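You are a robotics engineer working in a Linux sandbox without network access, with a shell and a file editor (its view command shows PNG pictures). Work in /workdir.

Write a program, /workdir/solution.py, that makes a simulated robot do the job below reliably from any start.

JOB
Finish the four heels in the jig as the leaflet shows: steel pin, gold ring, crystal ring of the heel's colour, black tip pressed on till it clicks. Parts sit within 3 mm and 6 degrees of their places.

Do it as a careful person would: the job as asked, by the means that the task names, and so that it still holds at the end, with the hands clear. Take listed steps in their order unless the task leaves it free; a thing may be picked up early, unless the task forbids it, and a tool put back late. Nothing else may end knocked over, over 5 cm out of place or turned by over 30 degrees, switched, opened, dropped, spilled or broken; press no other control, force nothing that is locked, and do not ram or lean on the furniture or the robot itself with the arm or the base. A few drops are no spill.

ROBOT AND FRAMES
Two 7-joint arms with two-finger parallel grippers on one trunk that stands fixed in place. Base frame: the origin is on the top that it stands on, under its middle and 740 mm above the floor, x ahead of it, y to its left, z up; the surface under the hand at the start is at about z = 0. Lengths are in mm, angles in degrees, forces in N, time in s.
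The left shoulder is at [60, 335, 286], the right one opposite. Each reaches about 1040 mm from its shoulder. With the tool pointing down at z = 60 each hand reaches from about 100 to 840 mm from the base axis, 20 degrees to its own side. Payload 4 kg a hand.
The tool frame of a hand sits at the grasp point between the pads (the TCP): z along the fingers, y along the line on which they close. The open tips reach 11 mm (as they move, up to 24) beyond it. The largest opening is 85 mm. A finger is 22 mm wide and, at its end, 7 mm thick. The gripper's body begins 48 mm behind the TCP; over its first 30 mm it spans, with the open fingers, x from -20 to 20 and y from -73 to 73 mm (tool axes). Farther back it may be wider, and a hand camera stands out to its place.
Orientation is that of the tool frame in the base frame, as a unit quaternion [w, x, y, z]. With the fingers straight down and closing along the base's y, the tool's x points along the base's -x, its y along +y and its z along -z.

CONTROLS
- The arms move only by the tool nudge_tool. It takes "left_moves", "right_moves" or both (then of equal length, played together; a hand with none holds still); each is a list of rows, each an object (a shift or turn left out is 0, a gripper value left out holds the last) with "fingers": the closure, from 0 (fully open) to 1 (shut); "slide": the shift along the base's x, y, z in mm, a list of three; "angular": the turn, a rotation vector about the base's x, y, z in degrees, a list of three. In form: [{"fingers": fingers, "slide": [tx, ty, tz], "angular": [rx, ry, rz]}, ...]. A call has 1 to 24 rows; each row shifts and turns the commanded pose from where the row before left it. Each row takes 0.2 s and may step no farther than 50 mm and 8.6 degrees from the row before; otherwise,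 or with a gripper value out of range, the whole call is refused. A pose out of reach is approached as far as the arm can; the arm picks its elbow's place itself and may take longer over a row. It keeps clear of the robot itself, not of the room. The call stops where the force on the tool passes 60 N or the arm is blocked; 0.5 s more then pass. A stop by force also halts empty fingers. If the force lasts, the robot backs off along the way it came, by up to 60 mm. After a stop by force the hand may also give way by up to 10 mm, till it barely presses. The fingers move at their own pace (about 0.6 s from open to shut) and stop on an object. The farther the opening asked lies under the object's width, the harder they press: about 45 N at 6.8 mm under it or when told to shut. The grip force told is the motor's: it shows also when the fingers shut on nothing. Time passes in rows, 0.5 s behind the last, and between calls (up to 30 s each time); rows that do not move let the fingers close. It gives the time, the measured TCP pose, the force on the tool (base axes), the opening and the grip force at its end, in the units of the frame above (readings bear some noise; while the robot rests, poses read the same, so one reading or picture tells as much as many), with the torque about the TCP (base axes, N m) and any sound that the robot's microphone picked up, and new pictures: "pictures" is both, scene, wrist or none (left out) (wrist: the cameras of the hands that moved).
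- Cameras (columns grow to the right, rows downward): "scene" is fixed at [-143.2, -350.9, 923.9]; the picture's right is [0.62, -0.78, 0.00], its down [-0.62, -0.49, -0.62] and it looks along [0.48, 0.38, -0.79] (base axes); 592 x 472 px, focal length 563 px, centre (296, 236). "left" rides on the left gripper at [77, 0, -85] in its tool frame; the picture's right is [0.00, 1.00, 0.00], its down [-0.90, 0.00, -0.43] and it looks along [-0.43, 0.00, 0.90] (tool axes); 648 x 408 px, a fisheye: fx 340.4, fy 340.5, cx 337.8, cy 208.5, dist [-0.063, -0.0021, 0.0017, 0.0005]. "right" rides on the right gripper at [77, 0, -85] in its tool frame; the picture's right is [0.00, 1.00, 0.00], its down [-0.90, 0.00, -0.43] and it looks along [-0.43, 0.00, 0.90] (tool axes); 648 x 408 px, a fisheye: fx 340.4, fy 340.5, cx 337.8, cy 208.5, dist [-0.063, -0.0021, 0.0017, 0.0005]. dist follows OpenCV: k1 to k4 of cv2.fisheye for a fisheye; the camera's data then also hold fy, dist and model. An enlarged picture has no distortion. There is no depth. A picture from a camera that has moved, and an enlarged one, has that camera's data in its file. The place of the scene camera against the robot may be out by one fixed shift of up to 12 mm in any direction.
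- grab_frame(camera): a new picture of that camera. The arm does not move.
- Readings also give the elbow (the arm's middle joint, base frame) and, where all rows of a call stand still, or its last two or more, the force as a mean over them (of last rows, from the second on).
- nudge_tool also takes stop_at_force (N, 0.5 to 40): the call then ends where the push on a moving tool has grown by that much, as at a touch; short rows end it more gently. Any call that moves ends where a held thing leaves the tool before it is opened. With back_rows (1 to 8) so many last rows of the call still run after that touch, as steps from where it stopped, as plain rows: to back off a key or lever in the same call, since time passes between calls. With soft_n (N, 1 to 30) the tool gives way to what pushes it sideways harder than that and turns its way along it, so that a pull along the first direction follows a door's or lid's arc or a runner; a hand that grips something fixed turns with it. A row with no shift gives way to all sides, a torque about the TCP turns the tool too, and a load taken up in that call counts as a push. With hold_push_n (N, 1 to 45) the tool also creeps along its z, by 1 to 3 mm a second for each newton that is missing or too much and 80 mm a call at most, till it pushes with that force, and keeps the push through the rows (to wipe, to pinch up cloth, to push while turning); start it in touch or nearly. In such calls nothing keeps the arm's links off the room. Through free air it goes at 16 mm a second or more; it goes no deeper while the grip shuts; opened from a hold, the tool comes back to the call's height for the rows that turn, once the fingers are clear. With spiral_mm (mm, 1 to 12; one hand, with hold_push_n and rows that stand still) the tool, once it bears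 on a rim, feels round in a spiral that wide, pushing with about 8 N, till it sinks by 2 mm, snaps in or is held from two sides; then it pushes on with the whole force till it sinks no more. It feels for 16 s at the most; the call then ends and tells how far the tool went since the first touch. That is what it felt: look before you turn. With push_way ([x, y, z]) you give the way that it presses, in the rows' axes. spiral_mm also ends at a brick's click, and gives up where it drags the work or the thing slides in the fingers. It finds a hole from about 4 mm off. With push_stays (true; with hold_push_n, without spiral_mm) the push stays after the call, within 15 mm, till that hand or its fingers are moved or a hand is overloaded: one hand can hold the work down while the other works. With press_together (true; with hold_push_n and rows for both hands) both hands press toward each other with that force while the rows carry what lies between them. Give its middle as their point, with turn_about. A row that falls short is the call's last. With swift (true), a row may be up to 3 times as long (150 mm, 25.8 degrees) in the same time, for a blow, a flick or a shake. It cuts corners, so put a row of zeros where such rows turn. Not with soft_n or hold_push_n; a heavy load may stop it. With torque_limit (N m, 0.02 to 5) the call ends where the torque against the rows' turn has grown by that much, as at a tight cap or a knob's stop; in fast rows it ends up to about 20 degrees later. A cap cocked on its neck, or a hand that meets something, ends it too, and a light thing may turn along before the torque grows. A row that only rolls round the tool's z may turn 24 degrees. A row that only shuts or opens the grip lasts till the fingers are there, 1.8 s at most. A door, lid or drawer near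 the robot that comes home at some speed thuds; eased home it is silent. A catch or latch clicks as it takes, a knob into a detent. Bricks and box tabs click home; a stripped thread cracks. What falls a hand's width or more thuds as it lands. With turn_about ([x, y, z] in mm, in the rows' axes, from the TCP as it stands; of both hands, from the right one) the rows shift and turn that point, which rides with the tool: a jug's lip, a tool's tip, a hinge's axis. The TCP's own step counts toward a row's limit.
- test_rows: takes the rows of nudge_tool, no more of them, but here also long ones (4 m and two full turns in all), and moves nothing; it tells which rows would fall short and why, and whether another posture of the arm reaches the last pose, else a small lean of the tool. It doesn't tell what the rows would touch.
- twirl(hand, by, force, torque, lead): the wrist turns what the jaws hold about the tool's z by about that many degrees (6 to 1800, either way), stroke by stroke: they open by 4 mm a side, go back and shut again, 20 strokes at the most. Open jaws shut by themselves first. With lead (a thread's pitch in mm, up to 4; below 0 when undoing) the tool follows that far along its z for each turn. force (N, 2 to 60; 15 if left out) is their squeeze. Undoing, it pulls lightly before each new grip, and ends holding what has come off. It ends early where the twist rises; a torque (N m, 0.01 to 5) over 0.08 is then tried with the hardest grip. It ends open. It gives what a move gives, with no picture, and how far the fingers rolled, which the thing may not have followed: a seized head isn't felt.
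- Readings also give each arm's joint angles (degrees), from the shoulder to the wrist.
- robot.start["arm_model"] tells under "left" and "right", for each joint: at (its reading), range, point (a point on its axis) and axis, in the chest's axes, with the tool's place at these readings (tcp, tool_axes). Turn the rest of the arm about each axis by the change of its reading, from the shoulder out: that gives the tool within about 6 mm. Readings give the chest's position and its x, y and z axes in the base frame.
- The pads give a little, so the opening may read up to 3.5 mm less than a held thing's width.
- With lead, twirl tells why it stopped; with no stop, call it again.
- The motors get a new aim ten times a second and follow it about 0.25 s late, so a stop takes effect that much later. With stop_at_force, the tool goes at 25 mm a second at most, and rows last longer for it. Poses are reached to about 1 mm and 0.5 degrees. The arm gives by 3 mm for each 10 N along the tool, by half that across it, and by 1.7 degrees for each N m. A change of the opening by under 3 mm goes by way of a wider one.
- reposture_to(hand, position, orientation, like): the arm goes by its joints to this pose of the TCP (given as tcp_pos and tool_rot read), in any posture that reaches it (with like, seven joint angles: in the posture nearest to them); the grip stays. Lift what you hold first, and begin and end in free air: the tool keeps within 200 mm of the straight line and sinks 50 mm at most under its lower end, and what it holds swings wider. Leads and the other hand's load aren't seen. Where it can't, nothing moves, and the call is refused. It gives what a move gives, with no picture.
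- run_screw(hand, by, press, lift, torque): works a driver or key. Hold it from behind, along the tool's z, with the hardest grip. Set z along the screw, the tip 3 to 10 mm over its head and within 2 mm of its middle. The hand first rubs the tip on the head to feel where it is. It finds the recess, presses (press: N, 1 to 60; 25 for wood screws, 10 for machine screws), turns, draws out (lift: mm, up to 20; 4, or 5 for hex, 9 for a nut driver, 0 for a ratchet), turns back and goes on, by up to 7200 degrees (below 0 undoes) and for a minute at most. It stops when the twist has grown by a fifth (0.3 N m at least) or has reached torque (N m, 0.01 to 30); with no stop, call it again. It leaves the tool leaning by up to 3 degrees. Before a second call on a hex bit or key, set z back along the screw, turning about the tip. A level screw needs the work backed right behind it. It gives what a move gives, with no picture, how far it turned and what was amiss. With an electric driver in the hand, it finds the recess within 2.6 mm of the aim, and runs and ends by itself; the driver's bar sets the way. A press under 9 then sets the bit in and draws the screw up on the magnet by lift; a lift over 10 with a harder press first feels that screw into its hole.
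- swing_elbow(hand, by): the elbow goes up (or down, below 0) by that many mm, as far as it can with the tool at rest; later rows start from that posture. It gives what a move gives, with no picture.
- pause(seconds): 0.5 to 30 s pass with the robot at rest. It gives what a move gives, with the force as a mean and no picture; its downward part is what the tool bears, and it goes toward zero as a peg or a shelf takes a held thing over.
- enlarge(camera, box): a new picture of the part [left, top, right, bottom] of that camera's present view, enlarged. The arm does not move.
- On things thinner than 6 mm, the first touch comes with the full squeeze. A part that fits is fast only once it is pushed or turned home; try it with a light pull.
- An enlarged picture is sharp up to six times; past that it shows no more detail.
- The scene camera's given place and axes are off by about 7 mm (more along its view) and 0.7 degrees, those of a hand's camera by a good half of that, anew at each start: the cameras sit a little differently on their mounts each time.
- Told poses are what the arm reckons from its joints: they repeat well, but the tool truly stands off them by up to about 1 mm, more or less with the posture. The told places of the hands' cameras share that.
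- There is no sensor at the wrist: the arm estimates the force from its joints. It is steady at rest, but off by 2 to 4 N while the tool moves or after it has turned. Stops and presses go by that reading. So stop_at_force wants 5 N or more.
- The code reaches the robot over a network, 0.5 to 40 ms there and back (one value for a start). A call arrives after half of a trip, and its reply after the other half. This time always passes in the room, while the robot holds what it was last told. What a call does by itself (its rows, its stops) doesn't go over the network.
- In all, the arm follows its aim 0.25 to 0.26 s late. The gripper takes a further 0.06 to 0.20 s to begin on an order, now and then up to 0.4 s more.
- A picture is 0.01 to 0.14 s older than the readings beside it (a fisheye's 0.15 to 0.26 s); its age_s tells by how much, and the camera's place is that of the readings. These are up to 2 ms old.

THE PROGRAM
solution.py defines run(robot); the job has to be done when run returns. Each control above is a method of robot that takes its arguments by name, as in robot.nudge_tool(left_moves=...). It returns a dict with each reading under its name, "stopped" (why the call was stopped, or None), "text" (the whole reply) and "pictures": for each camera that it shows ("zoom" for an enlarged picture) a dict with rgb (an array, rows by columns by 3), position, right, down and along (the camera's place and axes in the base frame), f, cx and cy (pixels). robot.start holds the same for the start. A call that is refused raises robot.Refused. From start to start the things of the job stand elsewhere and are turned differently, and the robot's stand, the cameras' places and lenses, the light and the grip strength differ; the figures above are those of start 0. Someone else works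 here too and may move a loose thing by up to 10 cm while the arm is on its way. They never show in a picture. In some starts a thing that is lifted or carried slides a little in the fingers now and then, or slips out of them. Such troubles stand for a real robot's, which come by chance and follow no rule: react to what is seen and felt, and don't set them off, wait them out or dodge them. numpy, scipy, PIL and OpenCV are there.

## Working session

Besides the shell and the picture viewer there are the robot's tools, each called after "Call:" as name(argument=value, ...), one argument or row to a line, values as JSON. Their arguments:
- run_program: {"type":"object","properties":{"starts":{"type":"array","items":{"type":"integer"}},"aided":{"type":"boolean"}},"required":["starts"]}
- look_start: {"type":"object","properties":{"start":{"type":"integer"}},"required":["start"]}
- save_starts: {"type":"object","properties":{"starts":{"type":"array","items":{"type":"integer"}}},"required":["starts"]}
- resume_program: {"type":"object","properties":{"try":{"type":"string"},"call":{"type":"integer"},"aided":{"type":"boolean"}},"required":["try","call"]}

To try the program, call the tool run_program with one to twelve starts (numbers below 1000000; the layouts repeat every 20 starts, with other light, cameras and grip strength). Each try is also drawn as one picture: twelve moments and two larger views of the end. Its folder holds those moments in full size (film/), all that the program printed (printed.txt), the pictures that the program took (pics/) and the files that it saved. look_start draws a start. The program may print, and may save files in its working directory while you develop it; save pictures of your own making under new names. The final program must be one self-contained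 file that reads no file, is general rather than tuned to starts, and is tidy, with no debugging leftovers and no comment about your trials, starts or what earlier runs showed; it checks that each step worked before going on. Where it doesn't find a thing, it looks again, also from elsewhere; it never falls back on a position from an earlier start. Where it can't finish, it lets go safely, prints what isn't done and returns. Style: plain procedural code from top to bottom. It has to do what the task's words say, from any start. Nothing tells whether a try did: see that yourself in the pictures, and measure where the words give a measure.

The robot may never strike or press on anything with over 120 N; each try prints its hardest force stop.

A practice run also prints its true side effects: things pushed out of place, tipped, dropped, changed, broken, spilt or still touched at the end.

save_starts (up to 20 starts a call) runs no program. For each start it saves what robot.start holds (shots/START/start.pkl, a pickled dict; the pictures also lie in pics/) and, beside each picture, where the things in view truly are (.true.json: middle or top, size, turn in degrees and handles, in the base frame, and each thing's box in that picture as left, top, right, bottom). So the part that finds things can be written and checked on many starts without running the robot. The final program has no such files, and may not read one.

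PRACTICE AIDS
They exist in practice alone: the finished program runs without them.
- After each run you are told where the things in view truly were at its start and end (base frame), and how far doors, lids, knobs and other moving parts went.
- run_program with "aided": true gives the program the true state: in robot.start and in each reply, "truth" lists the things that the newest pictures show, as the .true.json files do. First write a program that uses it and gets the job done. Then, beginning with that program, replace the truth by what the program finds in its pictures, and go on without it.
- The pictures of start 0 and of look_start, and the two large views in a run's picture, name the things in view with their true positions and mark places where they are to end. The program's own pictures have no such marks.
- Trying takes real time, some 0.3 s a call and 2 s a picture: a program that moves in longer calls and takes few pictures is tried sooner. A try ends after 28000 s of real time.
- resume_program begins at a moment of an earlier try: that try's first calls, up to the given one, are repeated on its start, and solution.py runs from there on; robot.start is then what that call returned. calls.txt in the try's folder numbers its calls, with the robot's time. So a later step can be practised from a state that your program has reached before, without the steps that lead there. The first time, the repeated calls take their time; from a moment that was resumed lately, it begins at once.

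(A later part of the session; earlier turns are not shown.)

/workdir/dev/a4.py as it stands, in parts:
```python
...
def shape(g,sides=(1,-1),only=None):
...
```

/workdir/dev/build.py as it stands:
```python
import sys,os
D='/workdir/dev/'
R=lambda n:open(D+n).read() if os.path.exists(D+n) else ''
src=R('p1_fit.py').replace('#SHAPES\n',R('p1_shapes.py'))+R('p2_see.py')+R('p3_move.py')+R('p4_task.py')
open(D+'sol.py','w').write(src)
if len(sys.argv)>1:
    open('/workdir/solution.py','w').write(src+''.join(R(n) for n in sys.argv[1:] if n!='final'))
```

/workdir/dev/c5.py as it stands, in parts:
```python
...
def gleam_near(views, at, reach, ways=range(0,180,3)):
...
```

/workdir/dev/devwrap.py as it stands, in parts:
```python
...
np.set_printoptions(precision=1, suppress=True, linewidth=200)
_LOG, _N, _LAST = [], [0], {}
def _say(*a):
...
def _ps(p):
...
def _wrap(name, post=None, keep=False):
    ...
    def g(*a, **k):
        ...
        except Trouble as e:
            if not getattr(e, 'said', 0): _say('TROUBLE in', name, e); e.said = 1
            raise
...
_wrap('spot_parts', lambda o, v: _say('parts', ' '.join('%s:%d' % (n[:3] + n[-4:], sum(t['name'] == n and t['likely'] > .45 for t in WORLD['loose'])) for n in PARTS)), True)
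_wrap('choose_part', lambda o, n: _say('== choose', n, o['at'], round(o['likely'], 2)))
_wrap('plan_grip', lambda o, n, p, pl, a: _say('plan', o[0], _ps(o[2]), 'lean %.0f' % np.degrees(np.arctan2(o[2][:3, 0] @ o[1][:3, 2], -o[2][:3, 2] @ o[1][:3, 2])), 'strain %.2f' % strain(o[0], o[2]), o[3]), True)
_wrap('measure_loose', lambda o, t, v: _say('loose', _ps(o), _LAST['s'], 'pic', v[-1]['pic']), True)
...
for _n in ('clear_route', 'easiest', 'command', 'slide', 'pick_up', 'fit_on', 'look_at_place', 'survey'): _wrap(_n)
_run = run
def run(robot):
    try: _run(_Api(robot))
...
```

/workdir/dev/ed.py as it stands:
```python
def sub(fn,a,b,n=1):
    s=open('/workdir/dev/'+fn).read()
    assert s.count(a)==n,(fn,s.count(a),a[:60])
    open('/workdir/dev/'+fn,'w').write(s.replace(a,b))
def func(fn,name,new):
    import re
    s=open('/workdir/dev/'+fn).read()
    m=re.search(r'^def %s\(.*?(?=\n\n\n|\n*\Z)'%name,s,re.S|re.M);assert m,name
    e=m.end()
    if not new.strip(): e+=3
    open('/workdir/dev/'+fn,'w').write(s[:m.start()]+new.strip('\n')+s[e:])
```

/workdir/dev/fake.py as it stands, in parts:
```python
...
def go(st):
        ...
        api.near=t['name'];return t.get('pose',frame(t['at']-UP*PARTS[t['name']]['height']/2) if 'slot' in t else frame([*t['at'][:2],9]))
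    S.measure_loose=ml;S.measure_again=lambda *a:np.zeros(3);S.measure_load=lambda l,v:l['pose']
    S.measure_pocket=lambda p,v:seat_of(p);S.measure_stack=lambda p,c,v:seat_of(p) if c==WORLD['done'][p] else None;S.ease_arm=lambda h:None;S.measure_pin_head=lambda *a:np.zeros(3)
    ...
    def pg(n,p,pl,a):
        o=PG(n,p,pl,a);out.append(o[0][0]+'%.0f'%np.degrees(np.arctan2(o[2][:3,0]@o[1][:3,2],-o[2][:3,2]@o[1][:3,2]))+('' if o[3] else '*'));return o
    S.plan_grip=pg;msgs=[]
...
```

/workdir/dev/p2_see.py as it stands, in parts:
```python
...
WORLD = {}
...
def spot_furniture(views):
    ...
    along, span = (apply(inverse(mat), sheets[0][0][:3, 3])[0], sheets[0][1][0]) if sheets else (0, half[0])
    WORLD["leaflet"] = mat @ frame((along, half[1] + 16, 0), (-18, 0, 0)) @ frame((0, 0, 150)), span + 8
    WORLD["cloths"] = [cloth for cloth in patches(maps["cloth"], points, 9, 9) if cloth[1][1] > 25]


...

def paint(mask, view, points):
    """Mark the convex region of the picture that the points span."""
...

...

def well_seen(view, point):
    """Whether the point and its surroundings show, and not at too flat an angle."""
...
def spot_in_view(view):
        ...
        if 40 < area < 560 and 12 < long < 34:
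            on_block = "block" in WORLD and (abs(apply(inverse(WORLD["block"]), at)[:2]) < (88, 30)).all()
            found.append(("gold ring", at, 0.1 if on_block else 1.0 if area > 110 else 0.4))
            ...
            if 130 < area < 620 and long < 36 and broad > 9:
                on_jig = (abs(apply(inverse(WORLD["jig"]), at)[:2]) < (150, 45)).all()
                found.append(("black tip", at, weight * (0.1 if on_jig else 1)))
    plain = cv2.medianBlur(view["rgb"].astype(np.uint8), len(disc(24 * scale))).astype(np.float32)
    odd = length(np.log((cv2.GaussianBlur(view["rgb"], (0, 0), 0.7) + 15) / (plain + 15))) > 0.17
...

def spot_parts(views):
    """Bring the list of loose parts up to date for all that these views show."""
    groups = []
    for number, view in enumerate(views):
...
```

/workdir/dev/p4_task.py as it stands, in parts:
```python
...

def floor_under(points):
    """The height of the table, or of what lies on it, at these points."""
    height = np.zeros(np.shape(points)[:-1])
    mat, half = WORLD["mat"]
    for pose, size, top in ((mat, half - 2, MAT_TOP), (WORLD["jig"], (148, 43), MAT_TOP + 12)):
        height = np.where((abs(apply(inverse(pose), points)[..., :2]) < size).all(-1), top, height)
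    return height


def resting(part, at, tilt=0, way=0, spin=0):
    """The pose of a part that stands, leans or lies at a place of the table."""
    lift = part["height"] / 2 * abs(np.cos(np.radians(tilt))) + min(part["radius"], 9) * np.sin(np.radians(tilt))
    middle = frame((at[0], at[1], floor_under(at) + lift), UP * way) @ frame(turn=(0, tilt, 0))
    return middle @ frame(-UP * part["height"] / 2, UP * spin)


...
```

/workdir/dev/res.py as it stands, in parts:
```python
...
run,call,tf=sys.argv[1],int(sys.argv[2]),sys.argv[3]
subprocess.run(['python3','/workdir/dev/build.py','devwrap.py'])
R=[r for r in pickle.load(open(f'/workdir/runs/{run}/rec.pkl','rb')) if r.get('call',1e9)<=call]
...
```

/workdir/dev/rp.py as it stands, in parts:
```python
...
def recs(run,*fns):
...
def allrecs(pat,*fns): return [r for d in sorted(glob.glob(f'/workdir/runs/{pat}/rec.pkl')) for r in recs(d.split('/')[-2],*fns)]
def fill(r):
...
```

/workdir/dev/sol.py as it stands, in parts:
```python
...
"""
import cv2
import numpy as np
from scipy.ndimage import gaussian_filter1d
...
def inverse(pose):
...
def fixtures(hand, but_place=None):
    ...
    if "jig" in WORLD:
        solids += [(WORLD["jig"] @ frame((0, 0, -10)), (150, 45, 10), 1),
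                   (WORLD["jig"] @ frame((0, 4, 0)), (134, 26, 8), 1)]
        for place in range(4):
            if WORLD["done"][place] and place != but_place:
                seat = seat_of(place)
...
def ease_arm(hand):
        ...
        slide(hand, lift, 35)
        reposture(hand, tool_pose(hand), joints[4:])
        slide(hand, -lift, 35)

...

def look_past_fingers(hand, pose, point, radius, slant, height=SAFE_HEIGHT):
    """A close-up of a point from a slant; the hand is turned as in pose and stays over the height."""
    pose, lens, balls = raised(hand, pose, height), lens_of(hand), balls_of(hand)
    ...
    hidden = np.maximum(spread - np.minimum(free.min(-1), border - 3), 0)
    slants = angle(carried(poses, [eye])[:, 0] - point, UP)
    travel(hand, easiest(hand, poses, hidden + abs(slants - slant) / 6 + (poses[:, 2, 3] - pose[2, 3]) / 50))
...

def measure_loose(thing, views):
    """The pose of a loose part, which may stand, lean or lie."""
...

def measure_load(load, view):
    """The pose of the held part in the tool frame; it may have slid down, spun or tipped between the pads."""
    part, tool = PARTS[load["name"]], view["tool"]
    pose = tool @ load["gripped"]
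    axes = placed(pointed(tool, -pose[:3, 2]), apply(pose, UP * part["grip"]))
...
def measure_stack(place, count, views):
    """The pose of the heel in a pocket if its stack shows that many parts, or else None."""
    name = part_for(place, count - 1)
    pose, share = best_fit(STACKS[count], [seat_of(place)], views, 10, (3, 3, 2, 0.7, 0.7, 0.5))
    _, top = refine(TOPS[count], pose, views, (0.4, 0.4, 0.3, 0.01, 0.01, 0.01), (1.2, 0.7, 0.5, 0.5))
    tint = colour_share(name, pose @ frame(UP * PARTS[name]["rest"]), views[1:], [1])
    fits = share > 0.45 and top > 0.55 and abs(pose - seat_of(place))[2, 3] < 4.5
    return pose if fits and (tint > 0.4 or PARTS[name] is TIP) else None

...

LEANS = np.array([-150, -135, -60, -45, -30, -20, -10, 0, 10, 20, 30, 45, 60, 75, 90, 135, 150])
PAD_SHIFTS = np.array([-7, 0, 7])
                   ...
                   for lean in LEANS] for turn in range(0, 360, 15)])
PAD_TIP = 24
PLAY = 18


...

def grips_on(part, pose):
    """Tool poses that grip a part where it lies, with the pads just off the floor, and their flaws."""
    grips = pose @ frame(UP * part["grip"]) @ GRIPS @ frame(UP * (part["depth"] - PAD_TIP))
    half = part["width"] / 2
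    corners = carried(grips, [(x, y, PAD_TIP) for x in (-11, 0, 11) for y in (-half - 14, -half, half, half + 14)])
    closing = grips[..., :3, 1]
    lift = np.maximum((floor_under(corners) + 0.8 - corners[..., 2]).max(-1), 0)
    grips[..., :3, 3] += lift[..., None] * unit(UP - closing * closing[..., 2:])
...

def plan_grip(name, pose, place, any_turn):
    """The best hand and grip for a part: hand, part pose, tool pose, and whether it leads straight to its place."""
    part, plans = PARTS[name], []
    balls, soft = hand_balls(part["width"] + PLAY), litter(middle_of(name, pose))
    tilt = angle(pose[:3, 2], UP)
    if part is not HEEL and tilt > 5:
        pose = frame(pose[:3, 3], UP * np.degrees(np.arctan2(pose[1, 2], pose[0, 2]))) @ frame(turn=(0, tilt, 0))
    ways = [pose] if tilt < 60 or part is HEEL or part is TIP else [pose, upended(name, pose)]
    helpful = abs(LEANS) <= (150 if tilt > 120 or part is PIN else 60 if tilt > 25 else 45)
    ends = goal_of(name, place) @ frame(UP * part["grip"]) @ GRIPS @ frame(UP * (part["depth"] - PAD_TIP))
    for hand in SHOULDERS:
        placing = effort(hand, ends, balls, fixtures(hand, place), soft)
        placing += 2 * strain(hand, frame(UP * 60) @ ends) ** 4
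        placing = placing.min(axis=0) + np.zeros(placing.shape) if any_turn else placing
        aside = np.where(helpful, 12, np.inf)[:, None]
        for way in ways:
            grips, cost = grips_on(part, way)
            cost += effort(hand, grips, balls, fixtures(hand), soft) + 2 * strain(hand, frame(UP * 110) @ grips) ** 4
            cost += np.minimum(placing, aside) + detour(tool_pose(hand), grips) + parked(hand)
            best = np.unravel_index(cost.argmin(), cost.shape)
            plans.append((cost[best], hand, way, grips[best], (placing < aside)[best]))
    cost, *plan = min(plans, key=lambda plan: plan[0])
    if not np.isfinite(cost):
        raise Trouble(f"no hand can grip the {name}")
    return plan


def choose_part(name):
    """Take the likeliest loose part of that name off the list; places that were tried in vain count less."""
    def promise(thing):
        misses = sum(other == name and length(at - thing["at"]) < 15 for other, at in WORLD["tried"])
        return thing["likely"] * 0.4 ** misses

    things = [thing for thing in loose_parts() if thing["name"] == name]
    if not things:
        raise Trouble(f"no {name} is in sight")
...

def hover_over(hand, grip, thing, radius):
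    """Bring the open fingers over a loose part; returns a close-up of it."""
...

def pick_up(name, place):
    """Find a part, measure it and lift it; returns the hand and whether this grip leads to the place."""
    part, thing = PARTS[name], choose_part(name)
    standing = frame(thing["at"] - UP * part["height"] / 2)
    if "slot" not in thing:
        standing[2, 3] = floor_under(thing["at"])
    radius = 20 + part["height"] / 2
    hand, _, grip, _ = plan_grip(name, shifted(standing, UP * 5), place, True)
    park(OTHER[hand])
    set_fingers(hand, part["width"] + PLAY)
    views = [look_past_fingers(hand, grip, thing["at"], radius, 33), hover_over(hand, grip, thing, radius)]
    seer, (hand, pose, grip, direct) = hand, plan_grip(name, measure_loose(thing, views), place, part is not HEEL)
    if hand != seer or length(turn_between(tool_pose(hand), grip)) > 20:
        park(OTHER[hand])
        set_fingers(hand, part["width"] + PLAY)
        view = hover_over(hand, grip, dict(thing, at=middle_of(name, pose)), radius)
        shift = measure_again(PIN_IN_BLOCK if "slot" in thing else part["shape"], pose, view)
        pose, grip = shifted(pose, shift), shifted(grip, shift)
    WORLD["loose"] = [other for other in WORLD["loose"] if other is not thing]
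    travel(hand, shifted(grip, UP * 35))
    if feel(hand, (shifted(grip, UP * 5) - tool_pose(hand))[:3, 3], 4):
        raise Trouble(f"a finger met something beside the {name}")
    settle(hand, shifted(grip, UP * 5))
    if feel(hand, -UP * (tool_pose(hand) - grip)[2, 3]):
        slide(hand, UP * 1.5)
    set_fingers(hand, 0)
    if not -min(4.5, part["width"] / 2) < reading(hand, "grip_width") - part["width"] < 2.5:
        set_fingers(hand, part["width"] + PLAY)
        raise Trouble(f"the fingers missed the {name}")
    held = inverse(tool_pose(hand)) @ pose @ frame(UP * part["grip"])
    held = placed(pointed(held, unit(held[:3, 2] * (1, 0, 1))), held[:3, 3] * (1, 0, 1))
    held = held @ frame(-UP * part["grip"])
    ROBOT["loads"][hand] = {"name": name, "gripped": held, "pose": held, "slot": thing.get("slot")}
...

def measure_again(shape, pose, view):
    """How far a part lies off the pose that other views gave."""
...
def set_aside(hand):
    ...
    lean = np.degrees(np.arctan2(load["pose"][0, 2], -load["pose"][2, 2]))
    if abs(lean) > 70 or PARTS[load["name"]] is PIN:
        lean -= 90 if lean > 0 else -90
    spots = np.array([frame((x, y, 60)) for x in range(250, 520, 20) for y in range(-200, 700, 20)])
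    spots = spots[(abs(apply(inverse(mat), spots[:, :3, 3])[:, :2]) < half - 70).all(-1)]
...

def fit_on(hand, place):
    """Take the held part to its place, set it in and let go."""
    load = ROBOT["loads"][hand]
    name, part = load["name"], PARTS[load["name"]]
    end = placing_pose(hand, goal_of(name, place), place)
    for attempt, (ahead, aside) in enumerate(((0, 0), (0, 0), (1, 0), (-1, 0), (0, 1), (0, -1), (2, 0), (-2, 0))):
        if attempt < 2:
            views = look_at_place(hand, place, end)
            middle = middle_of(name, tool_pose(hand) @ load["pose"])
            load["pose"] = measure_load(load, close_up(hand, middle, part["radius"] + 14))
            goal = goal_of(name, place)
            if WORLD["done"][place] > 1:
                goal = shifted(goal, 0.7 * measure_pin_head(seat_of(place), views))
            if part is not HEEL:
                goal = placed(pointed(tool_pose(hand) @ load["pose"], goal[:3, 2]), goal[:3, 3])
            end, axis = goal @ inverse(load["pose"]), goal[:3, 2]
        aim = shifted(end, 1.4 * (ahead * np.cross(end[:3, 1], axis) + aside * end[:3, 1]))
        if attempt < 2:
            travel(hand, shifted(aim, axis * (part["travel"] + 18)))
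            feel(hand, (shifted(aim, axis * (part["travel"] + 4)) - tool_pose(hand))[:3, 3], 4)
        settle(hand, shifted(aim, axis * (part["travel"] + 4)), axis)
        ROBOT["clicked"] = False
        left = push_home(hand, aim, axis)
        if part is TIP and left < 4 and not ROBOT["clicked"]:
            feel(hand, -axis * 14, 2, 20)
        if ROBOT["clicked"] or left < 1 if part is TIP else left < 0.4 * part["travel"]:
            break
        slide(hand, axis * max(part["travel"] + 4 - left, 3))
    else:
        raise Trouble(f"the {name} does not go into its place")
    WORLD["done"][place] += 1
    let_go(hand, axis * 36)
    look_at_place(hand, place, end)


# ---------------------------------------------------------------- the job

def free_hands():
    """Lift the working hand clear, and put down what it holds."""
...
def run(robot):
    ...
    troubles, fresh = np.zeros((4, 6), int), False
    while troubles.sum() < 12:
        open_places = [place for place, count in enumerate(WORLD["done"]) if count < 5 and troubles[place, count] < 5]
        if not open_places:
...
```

View /workdir/pics/m1.png

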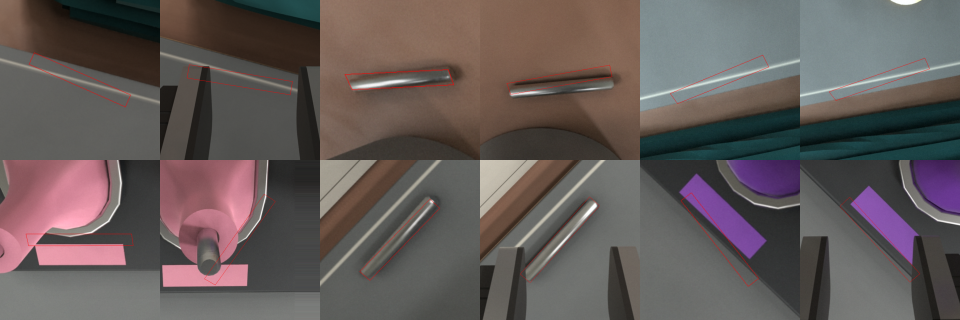

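```bash
cd /workdir/dev; cat > c6.py <<'E'
from rp import *
import c5
for run,true in (('010_start2',(566,375)),('010_start18',(46,59)),('008_start7',(547,112))):
  for r in recs(run,'spot_parts')[-3:]:
    V,=fill(r);T=[];F=[];seen=0;t0=time.time()
    for view in V:
        free=~explained(view);scale=view['f']/view['camera'][2,3]
        plain = cv2.medianBlur(view["rgb"].astype(np.uint8), len(disc(24 * scale))).astype(np.float32)
        odd = length(np.log((cv2.GaussianBlur(view["rgb"], (0, 0), 0.7) + 15) / (plain + 15))) > 0.17
        odd = cv2.morphologyEx((odd & free).astype(np.uint8), cv2.MORPH_CLOSE, disc(4 * scale))
        at=np.array([*true,0.]);at[2]=floor_under(at)+3
        if well_seen(view,at): T.append([round(c5.gleam_near([view],at,4,range(0,180,6))[0],2)])
        for at, long, broad, area in blobs(view, cv2.morphologyEx(odd, cv2.MORPH_OPEN, disc(4 * scale)), 12):
            if 28 < long < 62 and broad < 18 and well_seen(view,at):
                at=on_level(view,project(view,at),floor_under(at)+3)
                s=c5.gleam_near([view],at,7,range(0,180,6))[0]
                if length(at[:2]-true)<15: T[-1].append('b')
                else: F.append((round(s,2),at[:2].round().astype(int).tolist()))
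    print(run,r['call'],T,len(F),sorted(F)[::-1][:4],'%.0fs'%(time.time()-t0))
E
python3 c6.py
```

```text
010_start2 612 [[0.4, 'b'], [0.29], [0.41, 'b']] 74 [(0.56, [402, 377]), (0.55, [402, 304]), (0.53, [402, 307]), (0.5, [465, 407])] 4s
010_start2 646 [[0.36, 'b'], [0.22], [0.44, 'b'], [0.28], [0.31, 'b']] 69 [(0.65, [421, 379]), (0.61, [423, 305]), (0.58, [423, 380]), (0.58, [422, 305])] 4s
010_start2 676 [[0.22], [0.48, 'b'], [0.31], [0.44, 'b']] 76 [(0.66, [421, 383]), (0.64, [421, 304]), (0.63, [421, 380]), (0.61, [421, 306])] 4s
010_start18 414 [[0.38], [0.46, 'b'], [0.29, 'b'], [0.52, 'b']] 69 [(0.6, [290, 266]), (0.52, [77, 160]), (0.51, [218, 233]), (0.45, [281, 268])] 4s
010_start18 459 [[0.4, 'b'], [0.53, 'b'], [0.17, 'b'], [0.31, 'b'], [0.48, 'b']] 60 [(0.61, [-117, -410]), (0.54, [294, 243]), (0.53, [284, 266]), (0.53, [179, 190])] 4s
010_start18 498 [[0.4], [0.47, 'b'], [0.36, 'b']] 59 [(0.57, [286, 265]), (0.54, [295, 241]), (0.49, [284, 268]), (0.49, [225, 235])] 3s
008_start7 504 [[0.25], [0.2], [0.36], [0.41], [0.44], [0.36], [0.48]] 88 [(0.65, [374, 154]), (0.61, [374, 11]), (0.6, [373, 88]), (0.59, [374, 10])] 5s
008_start7 649 [[0.35], [0.41], [0.36], [0.45]] 101 [(0.63, [373, 10]), (0.62, [374, 84]), (0.59, [374, 153]), (0.58, [373, 156])] 5s
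008_start7 689 [[0.27], [0.35], [0.36], [0.35], [0.44]] 81 [(0.63, [375, 9]), (0.63, [373, 87]), (0.61, [375, 158]), (0.6, [374, 152])] 4s
```

```bash
cd /workdir/dev; python3 - <<'E'
from ed import *
P2,P3,P4='p2_see.py','p3_move.py','p4_task.py'
func(P4,'floor_under','')
sub(P2,'''def paint(mask''','''def floor_under(points):
    """The height of the table, or of what lies on it, at these points."""
    height = np.zeros(np.shape(points)[:-1])
    (mat, half), jig = WORLD["mat"], WORLD["jig"]
    for pose, size, top in ((mat, half - 2, MAT_TOP), (jig, (148, 43), MAT_TOP + 12)):
        height = np.where(over(pose, size, points), top, height)
    return height


def over(pose, half, points):
    """Which points lie over a rectangle."""
    return (abs(apply(inverse(pose), points)[..., :2]) < half).all(-1)


def paint(mask''')
sub(P2,'''def well_seen(''','''def gleams(view, at, reach, cell):
    """Where streaks of the size of a lying pin show around a point: (score, middle, direction), best first."""
    half, ways, scores = int((reach + 34) / cell), np.arange(0, 180, 6 * cell), []
    x, y = np.meshgrid(*[np.arange(-half, half + 1) * cell] * 2)
    points = at + np.dstack([x, y, 0 * x])
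    grey = cv2.GaussianBlur(view["rgb"].mean(-1), (0, 0), 0.4 + 0.2 * pixels_per_mm(view, at))
    level = np.log(sample(grey, project(view, points)) + 25)
    for way in ways:
        turn = cv2.getRotationMatrix2D((half, half), float(way), 1)
        across, along = np.abs(np.gradient(cv2.warpAffine(level, turn, x.shape), cell))
        streaks = np.clip(10 * (across - 2 * along), 0, 1)
        body, end, side = (cv2.blur(streaks, (int(long / cell) + 1, int(broad / cell) + 1))
                           for long, broad in ((44, 6), (6, 6), (44, 2)))
        ends = np.maximum(*[np.roll(end, int(away / cell), 1) for away in (-29, 29)])
        sides = np.add(*[np.roll(side, int(away / cell), 0) for away in (-6, 6)])
        scores.append(cv2.warpAffine(body - 0.7 * ends - 0.25 * sides, cv2.invertAffineTransform(turn), x.shape))
    best, way = np.max(scores, axis=0) * (np.hypot(x, y) < reach), ways[np.argmax(scores, axis=0)]
    peaks = (best > 0.25) & (best == cv2.dilate(best, np.ones((31, 31))))
    return sorted(zip(best[peaks], points[peaks], way[peaks]), key=lambda gleam: -gleam[0])


def well_seen(''')
sub(P2,'''"block" in WORLD and (abs(apply(inverse(WORLD["block"]), at)[:2]) < (88, 30)).all()''','''"block" in WORLD and over(WORLD["block"], (88, 30), at)''')
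sub(P2,'''                on_jig = (abs(apply(inverse(WORLD["jig"]), at)[:2]) < (150, 45)).all()
                found.append(("black tip", at, weight * (0.1 if on_jig else 1)))
''','''                found.append(("black tip", at, weight * (0.1 if over(WORLD["jig"], (150, 45), at) else 1)))
''')
s=open(P2).read();a=s.index('    plain = cv2.medianBlur');b=s.index('\n\ndef spot_parts')
s=s[:a]+'''    streaky = [(WORLD["jig"], (156, 51))] + WORLD["cloths"]
    for score, at, _ in gleams(view, np.append(view["camera"][:2, 3], 12), 330, 1):
        doubtful = any(over(*patch, at) for patch in streaky) or not sample(free * 1.0, project(view, [at]))[0]
        found.append(("steel pin", at, np.interp(score, (0.25, 0.42), (0.1, 1)) * (0.3 if doubtful else 1)))
    mat, half = WORLD["mat"]
    return [(name, at, weight) for name, at, weight in found
            if well_seen(view, at) and at[0] > 0 and over(mat, half + (115, 195), at)]
'''+s[b:]
open(P2,'w').write(s)
sub(P2,'''    WORLD["leaflet"] = mat @ frame((along, half[1] + 16, 0), (-18, 0, 0)) @ frame((0, 0, 150)), span + 8
''','''    leaflet = mat @ frame((along, half[1] + 16, 0), (-18, 0, 0)) @ frame((0, 0, 150))
    WORLD["leaflet"] = leaflet, max(span, 420 - span) + 8
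''')
E
python3 build.py; cat > c6.py <<'E'
from rp import *
for run,true in (('010_start2',(566,375)),('010_start18',(46,59)),('008_start7',(547,112))):
  for r in recs(run,'spot_parts')[-3:]:
    V,=fill(r);t0=time.time();WORLD['loose']=[];spot_parts(V)
    P=sorted([t for t in WORLD['loose'] if t['name']=='steel pin'],key=lambda t:-t['likely'])
    print(run,r['call'],len(P),['%.2f%s'%(t['likely'],'*' if length(t['at'][:2]-true)<15 else t['at'][:2].round().astype(int)) for t in P[:7]],'%.0fs'%(time.time()-t0))
E
python3 c6.py
```

```text
010_start2 612 103 ['0.71[483  71]', '0.66[624 721]', '0.57[647 714]', '0.54[596 700]', '0.54[685 702]', '0.52*', '0.45[500 873]'] 7s
010_start2 646 114 ['0.58[483  74]', '0.46[714 716]', '0.34[594 367]', '0.31[27 14]', '0.29[417 379]', '0.28[629 724]', '0.28[417 163]'] 6s
010_start2 676 105 ['0.77[624 722]', '0.75[596 699]', '0.71[484  71]', '0.62[686 706]', '0.57[713 699]', '0.54*', '0.45[424 872]'] 6s
010_start18 414 121 ['0.42[495 775]', '0.41[592 214]', '0.39[211 773]', '0.38[484 -21]', '0.38[255 774]', '0.37[192 774]', '0.35[594 580]'] 7s
010_start18 459 113 ['0.70[485 -26]', '0.62*', '0.45[13 28]', '0.42[594 581]', '0.34[ 357 -338]', '0.31[ 43 776]', '0.31[422 772]'] 7s
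010_start18 498 120 ['0.71[483 -26]', '0.35[593 216]', '0.33[ 312 -336]', '0.31[19  4]', '0.30[593 277]', '0.30*', '0.26[592 579]'] 7s
008_start7 504 125 ['0.50[433 -72]', '0.45[15 35]', '0.43[549 513]', '0.40*', '0.34[ 504 -296]', '0.31[ 28 -26]', '0.28[647 494]'] 7s
008_start7 649 135 ['0.48*', '0.42[544 150]', '0.40[ 194 -386]', '0.38[433 -73]', '0.33[548 510]', '0.32[ 230 -386]', '0.30[ 302 -386]'] 7s
008_start7 689 129 ['0.59[ 200 -389]', '0.58[549 511]', '0.57[433 -73]', '0.55[ 240 -386]', '0.48[545 246]', '0.40[546 267]', '0.39*'] 6s
```

```bash
cd /workdir/dev; cat > c6.py <<'E'
from rp import *
import inspect
from multiprocessing import Pool
cv2.setNumThreads(1)
src=inspect.getsource(S.gleams)
VAR={'a':[("(44, 6), (6, 6), (44, 2)","(44, 6), (8, 14), (44, 2)"),("0.7 * ends","1.6 * ends"),("(-29, 29)","(-31, 31)"),("best > 0.25","best > 0.2")],
'b':[("(44, 6), (6, 6), (44, 2)","(44, 6), (8, 6), (44, 2)"),("ends = np.maximum(","end = cv2.dilate(end, np.ones((int(6 / cell) + 1, 1)));ends = np.maximum("),("0.7 * ends","1.0 * ends"),("(-29, 29)","(-31, 31)"),("best > 0.25","best > 0.2")],
'c':[("(44, 6), (6, 6), (44, 2)","(14, 6), (8, 6), (44, 2)"),("ends = np.maximum(","body=np.min([np.roll(body,int(k/cell),1) for k in (-14,0,14)],axis=0);end = cv2.dilate(end, np.ones((int(4 / cell) + 1, 1)));ends = np.maximum("),("0.7 * ends","0.8 * ends"),("(-29, 29)","(-31, 31)"),("best > 0.25","best > 0.2"),("10 * (","15 * (")],
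}
def one(a):
    k,r,true=a;s=src
    for x,y in VAR[k]: assert x in s;s=s.replace(x,y)
    exec(s,S.__dict__)
    V,=fill(r);WORLD['loose']=[];spot_parts(V)
    P=sorted([t for t in WORLD['loose'] if t['name']=='steel pin'],key=lambda t:-t['likely'])
    hit=[(i,round(float(t['likely']),2)) for i,t in enumerate(P) if length(t['at'][:2]-true)<15][:1]
    return k,len(P),hit,['%.2f%s'%(t['likely'],t['at'][:2].round().astype(int)) for t in P if length(t['at'][:2]-true)>15][:2]
J=[(k,r,true) for k in VAR for run,true in (('010_start2',(566,375)),('010_start18',(46,59)),('008_start7',(547,112))) for r in recs(run,'spot_parts')[-3:]]
with Pool(2) as p:
    for o in p.map(one,J): print(*o)
E
python3 c6.py
```

```text
a 57 [(1, 0.36)] ['0.71[483  71]', '0.29[27 -4]']
a 65 [(12, 0.17)] ['0.58[483  74]', '0.31[27 14]']
a 64 [(1, 0.37)] ['0.71[483  72]', '0.29[417 234]']
a 69 [(1, 0.26)] ['0.38[484 -21]', '0.24[591 213]']
a 68 [(1, 0.62)] ['0.71[485 -26]', '0.45[13 28]']
a 71 [(2, 0.28)] ['0.71[483 -26]', '0.31[19  4]']
a 81 [(2, 0.4)] ['0.50[433 -73]', '0.45[15 35]']
a 71 [(0, 0.46)] ['0.38[433 -74]', '0.26[366 229]']
a 76 [(3, 0.26)] ['0.38[432 -81]', '0.38[433 -70]']
b 62 [(1, 0.42)] ['0.71[483  71]', '0.29[27 -4]']
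b 69 [(11, 0.2)] ['0.58[483  74]', '0.31[27 14]']
b 67 [(1, 0.4)] ['0.71[484  71]', '0.29[417 234]']
b 71 [(1, 0.26)] ['0.38[484 -21]', '0.24[591 213]']
b 68 [(1, 0.62)] ['0.71[485 -26]', '0.45[13 28]']
b 69 [(2, 0.28)] ['0.71[483 -26]', '0.31[19  4]']
b 85 [(2, 0.4)] ['0.50[433 -73]', '0.45[15 35]']
b 74 [(0, 0.46)] ['0.38[433 -74]', '0.24[366 229]']
b 86 [(5, 0.2)] ['0.38[432 -81]', '0.38[434 -70]']
c 62 [(1, 0.64)] ['0.71[483  71]', '0.24[417 306]']
c 67 [(2, 0.31)] ['0.58[484  74]', '0.31[27 14]']
c 68 [(1, 0.55)] ['0.71[484  72]', '0.29[417 234]']
c 67 [(6, 0.24)] ['0.55[577 -78]', '0.38[485 -21]']
c 73 [(1, 0.62)] ['0.71[485 -26]', '0.45[14 28]']
c 66 [(37, 0.04)] ['0.71[483 -26]', '0.31[18  4]']
c 74 [(13, 0.15)] ['0.57[434 -72]', '0.31[29 28]']
c 68 [(4, 0.23)] ['0.38[435 -74]', '0.29[ 433 -232]']
c 74 [(6, 0.21)] ['0.38[435 -70]', '0.38[432 -81]']
```

```bash
cd /workdir/dev; python3 - <<'E'
from ed import *
P2,P3,P4='p2_see.py','p3_move.py','p4_task.py'
for a,b in [("(44, 6), (6, 6), (44, 2)","(44, 6), (8, 14), (44, 2)"),("0.7 * ends","1.6 * ends"),("(-29, 29)","(-31, 31)"),("best > 0.25","best > 0.2"),("10 * (across","12 * (across"),("reach + 34","reach + 37"),("(0.25, 0.42), (0.1, 1)","(0.2, 0.4), (0.1, 1)"),
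 ('''streaky = [(WORLD["jig"], (156, 51))] + WORLD["cloths"]''','''streaky = [(WORLD[key], half) for key, half in (("jig", (156, 51)), ("block", (96, 36))) if key in WORLD]
    streaky += WORLD["cloths"]''')]: sub(P2,a,b)

sub(P3,'''        reposture(hand, tool_pose(hand), joints[4:])
''','''        with suppress(ROBOT["api"].Refused):
            reposture(hand, tool_pose(hand), joints[4:])
''')
sub('p1_fit.py','import cv2\n','from contextlib import suppress\n\nimport cv2\n')
sub(P3,'''        solids += [(WORLD["jig"] @ frame((0, 0, -10)), (150, 45, 10), 1),
                   (WORLD["jig"] @ frame((0, 4, 0)), (134, 26, 8), 1)]
        for place in range(4):
''','''        solids.append((WORLD["jig"] @ frame((0, 0, -10)), (150, 45, 10), 1))
        for place, x in enumerate(POCKETS):
            solids += [(WORLD["jig"] @ frame((x, 4, 0)), (0, 0, 8), 26),
                       (WORLD["jig"] @ frame((x, 17, 0)), (25, 12, 8), 1)]
''')
sub(P3,'''def look_past_fingers(hand, pose, point, radius, slant, height=SAFE_HEIGHT):
    """A close-up of a point from a slant; the hand is turned as in pose and stays over the height."""''',
'''def look_past_fingers(hand, pose, point, radius, slant, height=SAFE_HEIGHT, axis=UP):
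    """A close-up of a point at a slant to an axis; the hand is turned as in pose and stays over the height."""''')
sub(P3,'''    slants = angle(carried(poses, [eye])[:, 0] - point, UP)''','''    slants = 90 - abs(90 - angle(carried(poses, [eye])[:, 0] - point, axis))''')

sub(P4,'''    _, top = refine(TOPS[count], pose, views, (0.4''','''    _, top = refine(TOPS[count], pose, views[:1], (0.4''')
sub(P4,'''    name = part_for(place, count - 1)
''','''    name = part_for(place, min(count, 4) - 1)
''')
sub(P4,'''    tint = colour_share(name, pose @ frame(UP * PARTS[name]["rest"]), views[1:], [1])
    fits = share > 0.45 and top > 0.55 and abs(pose - seat_of(place))[2, 3] < 4.5
    return pose if fits and (tint > 0.4 or PARTS[name] is TIP) else None''','''    covered = colour_share(name, pose @ frame(UP * PARTS[name]["rest"]), views[1:], [1]) < 0.4
    fits = share > 0.45 and top > 0.48 and abs(pose - seat_of(place))[2, 3] < 4
    return pose if fits and covered == (count == 5) else None''')

func(P4,'measure_loose','''
def measure_standing_pin(at, views):
    guess = frame(at - UP * PIN["height"] / 2)
    pose, share = best_fit(PIN_IN_BLOCK, [guess], views, 14, (3, 3, 2, 1.5, 1.5, 0.01))
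    if share < 0.6 or abs(pose - guess)[2, 3] > 5:
        raise Trouble("no pin stands at that place of the block")
    return pose


def measure_lying_pin(at, views):
    found = [gleams(view, np.append(at[:2], floor_under(at) + 3), 22, 0.5)[:1] for view in views]
    if not all(found) or np.mean([best[0][0] for best in found]) < 0.33:
        raise Trouble("no steel pin shows where it was expected")
    _, middle, way = found[-1][0]
    return resting(PIN, on_level(views[-1], project(views[-1], middle), floor_under(middle) + 3), 90, way)


def measure_loose(thing, views):
    """The pose of a loose part, which may stand, lean or lie."""
    name, part, at = thing["name"], PARTS[thing["name"]], thing["at"]
    if part is PIN:
        return measure_standing_pin(at, views) if "slot" in thing else measure_lying_pin(at, views)
    gates = [colours(view)[colour_of(name)] for view in views]
    spins = range(0, 360, 15) if part is HEEL else [0]
    standing = [resting(part, at, spin=spin) for spin in spins] + [resting(part, at, 180)] * (part is TIP)
    leaning = [resting(part, at, tilt, way, spin)
               for tilt in part["tilts"] for way in range(0, 360, part["ways"]) for spin in spins[::3]]
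    best = (None, 0)
    for guesses, give, tries in ((standing, 0.5, 3), (leaning, 10, 8)):
        slack = (4, 4, 4, give, give, 20 if part is HEEL else 0.01)
        pose, share = best_fit(part["shape"], guesses, views, part["radius"] + 8, slack, gates, tries)
        if part is HEEL:
            guesses = [pose @ frame(turn=UP * spin) for spin in spins]
            pose, share = best_fit(part["shape"], guesses, views, 3, slack, gates)
        if share > best[1] + 0.04 and colour_share(name, pose, views) > 0.4 and -3 < middle_of(name, pose)[2] < 70:
            best = pose, share
        if best[1] > 0.78:
            break
    pose, share = best
    if share < 0.55:
        raise Trouble(f"no {name} shows where it was expected")
    return upended(name, pose) if part is not HEEL and pose[2, 2] < 0 else pose


def facing(pose, view):
    """How squarely a view sees a part's top (1) or its foot (-1)."""
    return unit(view["camera"][:3, 3] - apply(pose, 6 * UP)) @ pose[:3, 2]


def with_bore_at_foot(name, pose, view):
    """The pose of a tip, upended if the picture shows that its dark bore is at the other end."""
    pose = pose if facing(pose, view) > 0 else upended(name, pose)
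    middle, face = (np.median(sample(view["rgb"].mean(-1), project(view, apply(pose, circle(radius, TIP["height"])))))
                    for radius in (1.7, 6))
    return upended(name, pose) if middle < 0.75 * face else pose
''')

sub(P4,"LEANS = np.array([-150, -135, -60, -45, -30, -20, -10, 0, 10, 20, 30, 45, 60, 75, 90, 135, 150])",
"LEANS = np.array([*range(-150, -29, 15), -20, -10, 0, 10, 20, *range(30, 151, 15), 180])")
sub(P4,"PLAY = 18\n","PLAY, LEAST_PLAY = 18, 8\n")
sub(P4,'''def grips_on(part, pose):''','''def grips_on(part, pose, play):''')
sub(P4,'''    half = part["width"] / 2
    corners = carried(grips, [(x, y, PAD_TIP) for x in (-11, 0, 11) for y in (-half - 14, -half, half, half + 14)])''',
'''    inner, outer = part["width"] / 2, (part["width"] + play) / 2 + 5
    corners = carried(grips, [(x, y, PAD_TIP) for x in (-11, 0, 11) for y in (-outer, -inner, inner, outer)])''')
func(P4,'plan_grip','''
def plan_grip(name, pose, place, any_turn):
    """The best hand, opening and grip for a part, and whether that grip leads straight to its place."""
    part, plans = PARTS[name], []
    soft, tilt = litter(middle_of(name, pose)), angle(pose[:3, 2], UP)
    if part is not HEEL and 5 < tilt < 175:
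        pose = frame(pose[:3, 3], UP * np.degrees(np.arctan2(pose[1, 2], pose[0, 2]))) @ frame(turn=(0, tilt, 0))
    ways = [pose] if tilt < 60 or part is HEEL or part is TIP else [pose, upended(name, pose)]
    rights_it = abs(LEANS) <= (150 if tilt > 120 or part is PIN else 60 if tilt > 25 else 45)
    aside = np.where(rights_it, 12, 22)[:, None]
    ends = goal_of(name, place) @ frame(UP * part["grip"]) @ GRIPS @ frame(UP * (part["depth"] - PAD_TIP))
    for hand in SHOULDERS:
        placing = effort(hand, ends, hand_balls(part["width"] + PLAY), fixtures(hand, place), soft)
        placing += 2 * strain(hand, frame(UP * 60) @ ends) ** 4
        placing = placing.min(axis=0) + np.zeros(placing.shape) if any_turn else placing
        for way, play in product(ways, (PLAY, LEAST_PLAY)):
            grips, cost = grips_on(part, way, play)
            cost += effort(hand, grips, hand_balls(part["width"] + play), fixtures(hand), soft) + 2 * (play < PLAY)
            cost += 2 * strain(hand, frame(UP * 110) @ grips) ** 4 + np.minimum(placing, aside)
            cost += detour(tool_pose(hand), grips) + parked(hand)
            best = np.unravel_index(cost.argmin(), cost.shape)
            plans.append({"cost": cost[best], "hand": hand, "pose": way, "grip": grips[best],
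                          "opening": part["width"] + play, "direct": (placing < aside)[best]})
    plan = min(plans, key=lambda plan: plan["cost"])
    if not np.isfinite(plan["cost"]):
        raise Trouble(f"no hand can grip the {name}")
    return plan
''')
sub('p1_fit.py','from contextlib import suppress\n','from contextlib import suppress\nfrom itertools import product\n')
func(P4,'choose_part','''
def promise(thing):
    """How likely a loose part is there; places that were tried in vain count less."""
    misses = sum(name == thing["name"] and length(at - thing["at"]) < 15 for name, at in WORLD["tried"])
    return thing["likely"] * 0.4 ** misses
''')
func(P4,'hover_over','''
def ready(plan):
    """Park the other hand and open this one for the grip."""
    park(OTHER[plan["hand"]])
    if abs(reading(plan["hand"], "grip_width") - plan["opening"]) > 2:
        set_fingers(plan["hand"], plan["opening"])
    return plan["hand"], plan["grip"]


def hover_over(hand, grip, at, radius):
    """Bring the open fingers over a loose part; returns a close-up of it."""
    travel(hand, shifted(grip, UP * 45))
    return close_up(hand, at, radius)


def inspect(thing, place):
    """Look closely at what may be a loose part; returns its pose."""
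    name, part, at = thing["name"], PARTS[thing["name"]], thing["at"]
    foot = at[2] - part["height"] / 2 if "slot" in thing else floor_under(at)
    hand, grip = ready(plan_grip(name, frame((at[0], at[1], foot + 8)), place, True))
    radius = 20 + part["height"] / 2
    views = [look_past_fingers(hand, grip, at, radius, 33)]
    if part is PIN and "slot" not in thing:
        views.append(look_past_fingers(hand, grip, at, radius + 10, 0, 80))
    else:
        views.append(hover_over(hand, grip, at, radius))
    pose = measure_loose(thing, views)
    if part is TIP:
        if max(abs(facing(pose, view)) for view in views) < 0.45:
            views.append(look_past_fingers(hand, grip, at, radius, 50, axis=pose[:3, 2]))
        pose = with_bore_at_foot(name, pose, max(views, key=lambda view: abs(facing(pose, view))))
    return pose


def find_part(name, place):
    """Inspect what may be a part of that name, the likeliest first; returns the part and a plan to grip it."""
    things = sorted((thing for thing in loose_parts() if thing["name"] == name), key=promise, reverse=True)
    for thing in things[:6]:
        sure = promise(thing) > 0.7
        WORLD["tried"].append((name, thing["at"]))
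        try:
            return thing, plan_grip(name, inspect(thing, place), place, PARTS[name] is not HEEL)
        except Trouble:
            if sure:
                raise
    raise Trouble(f"no {name} is in sight and in reach")
''')
ma=open(P4).read();a=ma.index('def measure_again');b=ma.index('\n\n\n',a);MA=ma[a:b];func(P4,'measure_again','')
sub(P4,'def measure_load(',MA+'\n\n\ndef measure_load(')
func(P4,'pick_up','''
def pick_up(name, place):
    """Find a part, measure it and lift it; returns the hand and whether this grip leads to the place."""
    thing, plan = find_part(name, place)
    part, pose = PARTS[name], plan["pose"]
    hand, grip = ready(plan)
    lying_pin = part is PIN and "slot" not in thing
    if not lying_pin and (parked(hand) or length(turn_between(tool_pose(hand), grip)) > 20):
        view = hover_over(hand, grip, middle_of(name, pose), 20 + part["height"] / 2)
        shift = measure_again(PIN_IN_BLOCK if part is PIN else part["shape"], pose, view)
        pose, grip = shifted(pose, shift), shifted(grip, shift)
    WORLD["loose"] = [other for other in WORLD["loose"] if other is not thing]
    travel(hand, shifted(grip, UP * 35))
    if feel(hand, (shifted(grip, UP * 5) - tool_pose(hand))[:3, 3], 4):
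        raise Trouble(f"a finger met something beside the {name}")
    settle(hand, shifted(grip, UP * 5))
    if feel(hand, -UP * ((tool_pose(hand) - grip)[2, 3] + 6 * lying_pin)) and not lying_pin:
        slide(hand, UP * 1.5)
    set_fingers(hand, 0)
    if not -min(4.5, part["width"] / 2) < reading(hand, "grip_width") - part["width"] < 2.5:
        set_fingers(hand, plan["opening"])
        raise Trouble(f"the fingers missed the {name}")
    if lying_pin:
        pose = shifted(pose, UP * ((tool_pose(hand) - grip)[2, 3] + FLOOR_GAP))
    held = inverse(tool_pose(hand)) @ pose @ frame(UP * part["grip"])
    held = placed(pointed(held, unit(held[:3, 2] * (1, 0, 1))), held[:3, 3] * (1, 0, 1)) @ frame(-UP * part["grip"])
    ROBOT["loads"][hand] = {"name": name, "gripped": held, "pose": held, "slot": thing.get("slot")}
    slide(hand, UP * 30, 7)
    if "slot" not in thing:
        WORLD["tried"].pop()
    return hand, plan["direct"]
''')
sub(P4,"floor_under(corners) + 0.8 -","floor_under(corners) + FLOOR_GAP -")
sub(P4,"PAD_TIP = 24\n","PAD_TIP = 24\nFLOOR_GAP = 0.8\n")
sub(P4,'''    if abs(lean) > 70 or PARTS[load["name"]] is PIN:
        lean -= 90 if lean > 0 else -90
''','''    if abs(lean) > 68 or PARTS[load["name"]] is PIN:
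        lean -= np.copysign(180 if abs(lean) > 160 else PARTS[load["name"]]["tilts"][-1], lean)
''')
func(P4,'fit_on','''
def fit_on(hand, place):
    """Take the held part to its place, set it in, let go and see that it sits."""
    load = ROBOT["loads"][hand]
    name, part = load["name"], PARTS[load["name"]]
    entered = max(4, 0.4 * part["travel"])
    for _ in range(3):
        end = placing_pose(hand, goal_of(name, place), place)
        views = look_at_place(hand, place, end)
        middle = middle_of(name, tool_pose(hand) @ load["pose"])
        load["pose"] = measure_load(load, close_up(hand, middle, max(part["radius"], part["height"] / 3) + 14))
        goal = goal_of(name, place)
        if WORLD["done"][place] > 1:
            goal = shifted(goal, 0.7 * measure_pin_head(seat_of(place), views))
        if part is not HEEL:
            goal = placed(pointed(tool_pose(hand) @ load["pose"], goal[:3, 2]), goal[:3, 3])
        end, axis = goal @ inverse(load["pose"]), goal[:3, 2]
        above = shifted(end, axis * (part["travel"] + 4))
        travel(hand, shifted(above, axis * 14))
        feel(hand, (above - tool_pose(hand))[:3, 3], 4)
        settle(hand, above, axis)
        ROBOT["clicked"] = False
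        left = push_home(hand, end, axis)
        if left > entered and not ROBOT["clicked"]:
            command(hand, [{}] * 2, hold_push_n=8, spiral_mm=4, push_way=(-axis).tolist())
            left = (tool_pose(hand) - end)[:3, 3] @ axis
        if part is TIP and left < entered and not ROBOT["clicked"]:
            feel(hand, -axis * 14, 2, 20)
            left = (tool_pose(hand) - end)[:3, 3] @ axis
        if (ROBOT["clicked"] or left < 1) if part is TIP else left < entered:
            break
        slide(hand, axis * max(part["travel"] + 4 - left, 3))
    else:
        raise Trouble(f"the {name} does not go into its place")
    WORLD["done"][place] += 1
    let_go(hand, axis * 36)
    look_at_place(hand, place, end)
''')
sub(P4,"troubles.sum() < 12","troubles.sum() < 30")
sub(P4,"troubles[place, count] < 5]","troubles[place, count] < 7]")
W='devwrap.py'
sub(W,"""_wrap('choose_part', lambda o, n: _say('== choose', n, o['at'], round(o['likely'], 2)))""","""_insp = inspect
def inspect(t, p): _say('== choose', t['name'], t['at'], round(t['likely'], 2)); return _insp(t, p)
_wrap('inspect')
_wrap('gleams', lambda o, v, a, r, c: c < 1 and _say('gleam', [(round(float(s), 2), p[:2], w) for s, p, w in o[:1]]))
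_wrap('with_bore_at_foot', lambda o, n, p, v: (o[2, 2] < .9) and _say('bore', _ps(o), round(facing(o, v), 2), 'pic', v['pic']), True)""")
s=open(W).read();a=s.index("_wrap('plan_grip'");b=s.index('\n',a)
s=s[:a]+"""_wrap('plan_grip', lambda o, n, p, pl, a: _say('plan', o['hand'], _ps(o['grip']), 'lean %.0f' % np.degrees(np.arctan2(o['grip'][:3, 0] @ o['pose'][:3, 2], -o['grip'][:3, 2] @ o['pose'][:3, 2])), 'strain %.2f cost %.1f open %.0f' % (strain(o['hand'], o['grip']), o['cost'], o['opening']), o['direct']), True)"""+s[b:]
s=s.replace("_LAST = [], [0], {}","_LAST = [], [0], dict(s=0)")
s=s.replace("""'TROUBLE in', name, e)""","""'TROUBLE in', name, e)""").replace("_run = run\n","""_wrap('fit_on', lambda o, h, p: _say('DONE', p, WORLD['done']))
_print = print
def print(*a, **k):
    if k or 'Not' in str(a[0]) or 'Trace' in str(a[0]) or 'File' in str(a[0]): _print(*a, **k)
    else: _say('PRINT', *a)
_run = run
""")
open(W,'w').write(s)
open('chaos.py','w').write('''
_RNG, _ARM, _DROPS = [None], [0], {}
_CHANCE = dict(heel=.3, pin=.5, ring=.2, tip=.4)
_fit, _cmd = fit_on, command
def fit_on(hand, place):
    if _RNG[0] is None: _RNG[0] = np.random.default_rng(int(ROBOT['api'].start['pictures']['left']['rgb'].sum()))
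    key = (place, WORLD['done'][place])
    if key not in _DROPS and _RNG[0].random() < _CHANCE[ROBOT['loads'][hand]['name'].split()[-1]]: _ARM[0] = int(_RNG[0].integers(2, 16))
    _DROPS[key] = 1
    try: return _fit(hand, place)
    finally: _ARM[0] = 0
def command(hand, rows, **o):
    if _ARM[0] and not o and ROBOT['loads'][hand]:
        k = _ARM[0]; _ARM[0] = max(k - len(rows), 0)
        if k <= len(rows):
            name = ROBOT['loads'][hand]['name']
            rows = [dict(r) for r in rows[:k + 3]]; rows[k - 1]['fingers'] = 1 - (PARTS[name]['width'] + 10) / 85
            _cmd(hand, rows + [{}] * 2); _say('CHAOS drop', name, reading(hand, 'tcp_pos'))
            _cmd(hand, [{'fingers': 1.0}] * 2); _cmd(hand, [{'fingers': 1.0}] * 2)
            raise Trouble('chaos')
    return _cmd(hand, rows, **o)
''')
sub('fake.py',"""out.append(o[0][0]+'%.0f'%np.degrees(np.arctan2(o[2][:3,0]@o[1][:3,2],-o[2][:3,2]@o[1][:3,2]))+('' if o[3] else '*'))""","""out.append(o['hand'][0]+'%.0f'%np.degrees(np.arctan2(o['grip'][:3,0]@o['pose'][:3,2],-o['grip'][:3,2]@o['pose'][:3,2]))+('' if o['direct'] else '*'))""")
sub('fake.py',"S.measure_loose=ml;","S.measure_loose=ml;S.with_bore_at_foot=lambda n,p,v:p;")
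E
python3 build.py devwrap.py chaos.py; python3 -m pyflakes sol.py 2>/dev/null; (python3 fake.py 14 & python3 fake.py 18; wait) | cut -c1-300
cat > c7.py <<'E'
"""random dropped parts: how often is there a grip"""
from rp import *
rng=np.random.default_rng(int(sys.argv[1]));R=allrecs('010_*','plan_grip');t0=time.time();res={}
for k in range(int(sys.argv[2])):
    r=R[rng.integers(len(R))];name,_,place,_=fill(r);part=PARTS[name];mat,half=WORLD['mat']
    ROBOT['reply']={h+k:v for h in SHOULDERS for k,v in (('_tcp_pos',RESTS[h]),('_tool_rot',[0,0,1,0]))}
    at=apply(mat,(rng.uniform(-300,450),rng.uniform(-300,190),0));tilt=rng.choice([90,180]) if part is TIP else part['tilts'][-1]
    pose=resting(part,at,tilt,rng.uniform(0,360),rng.uniform(0,360)*(part is HEEL))
    if part is HEEL: pose[2,3]+=6
    b=np.array([(0,0,z,min(part['radius'],9)-1) for z in np.linspace(3,part['height']-3,6)])
    if gaps(pose[None],b,fixtures('left')).min()<-6+5*(part is PIN): continue
    try: p=plan_grip(name,pose,place,part is not HEEL);o=('direct' if p['direct'] else 'aside')+'%d'%abs(round(np.degrees(np.arctan2(p['grip'][:3,0]@p['pose'][:3,2],-p['grip'][:3,2]@p['pose'][:3,2]))))
    except Trouble: o='NONE';print(name,'mat',apply(inverse(mat),at)[:2].round(),'jig',apply(inverse(WORLD['jig']),at)[:2].round(),'block',apply(inverse(WORLD['block']),at)[:2].round(),at[:2].round())
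    d=res.setdefault(name.split()[-1]+str(tilt),{});d[o]=d.get(o,0)+1
for k in sorted(res): print(k,sorted(res[k].items()))
print(time.time()-t0)
E
python3 c7.py 0 200
```

```text
18 [4, 4, 4, 3] sim 568 cpu 18 faults 0 l20 l-20 l-30 l-60 l20 r20 r20 r20 r20 r-0 r10 r20 r20 r20 r-20 []
14 [4, 4, 4, 3] sim 565 cpu 19 faults 0 l-30 l-10 l20 l-60 r20 r20 r20 r20 r20 r20 r20 r20 r20 r20 r20 []Traceback (most recent call last):
  File "<stdin>", line 5, in <module>
  File "/workdir/dev/ed.py", line 3, in sub
    assert s.count(a)==n,(fn,s.count(a),a[:60])
           ^^^^^^^^^^^^^
AssertionError: ('p2_see.py', 2, 'best > 0.25')
Traceback (most recent call last):
  File "/workdir/dev/c7.py", line 12, in <module>
    try: p=plan_grip(name,pose,place,part is not HEEL);o=('direct' if p['direct'] else 'aside')+'%d'%abs(round(np.degrees(np.arctan2(p['grip'][:3,0]@p['pose'][:3,2],-p['grip'][:3,2]@p['pose'][:3,2]))))
                                                                      ~^^^^^^^^^^
TypeError: list indices must be integers or slices, not str
```

```bash
d=$(ls -td /tmp/bash_jobs.*/* | sed -n 2p); ls -la $d; grep -l "with_bore_at_foot" -r /tmp 2>/dev/null | head
```

```text
total 112
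drwxr-xr-x  7 agent agent  4096 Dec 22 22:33 .
drwxr-xr-x 22 root  root   4096 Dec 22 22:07 ..
drwxr-xr-x  2 agent agent  4096 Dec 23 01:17 dev
drwxr-xr-x  2 agent agent  4096 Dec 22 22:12 pics
drwxr-xr-x 38 agent agent  4096 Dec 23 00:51 runs
drwxr-xr-x 22 agent agent  4096 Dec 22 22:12 shots
-rw-r--r--  1 agent agent 79974 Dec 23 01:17 solution.py
drwxr-xr-x  3 agent agent  4096 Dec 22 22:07 start0
```

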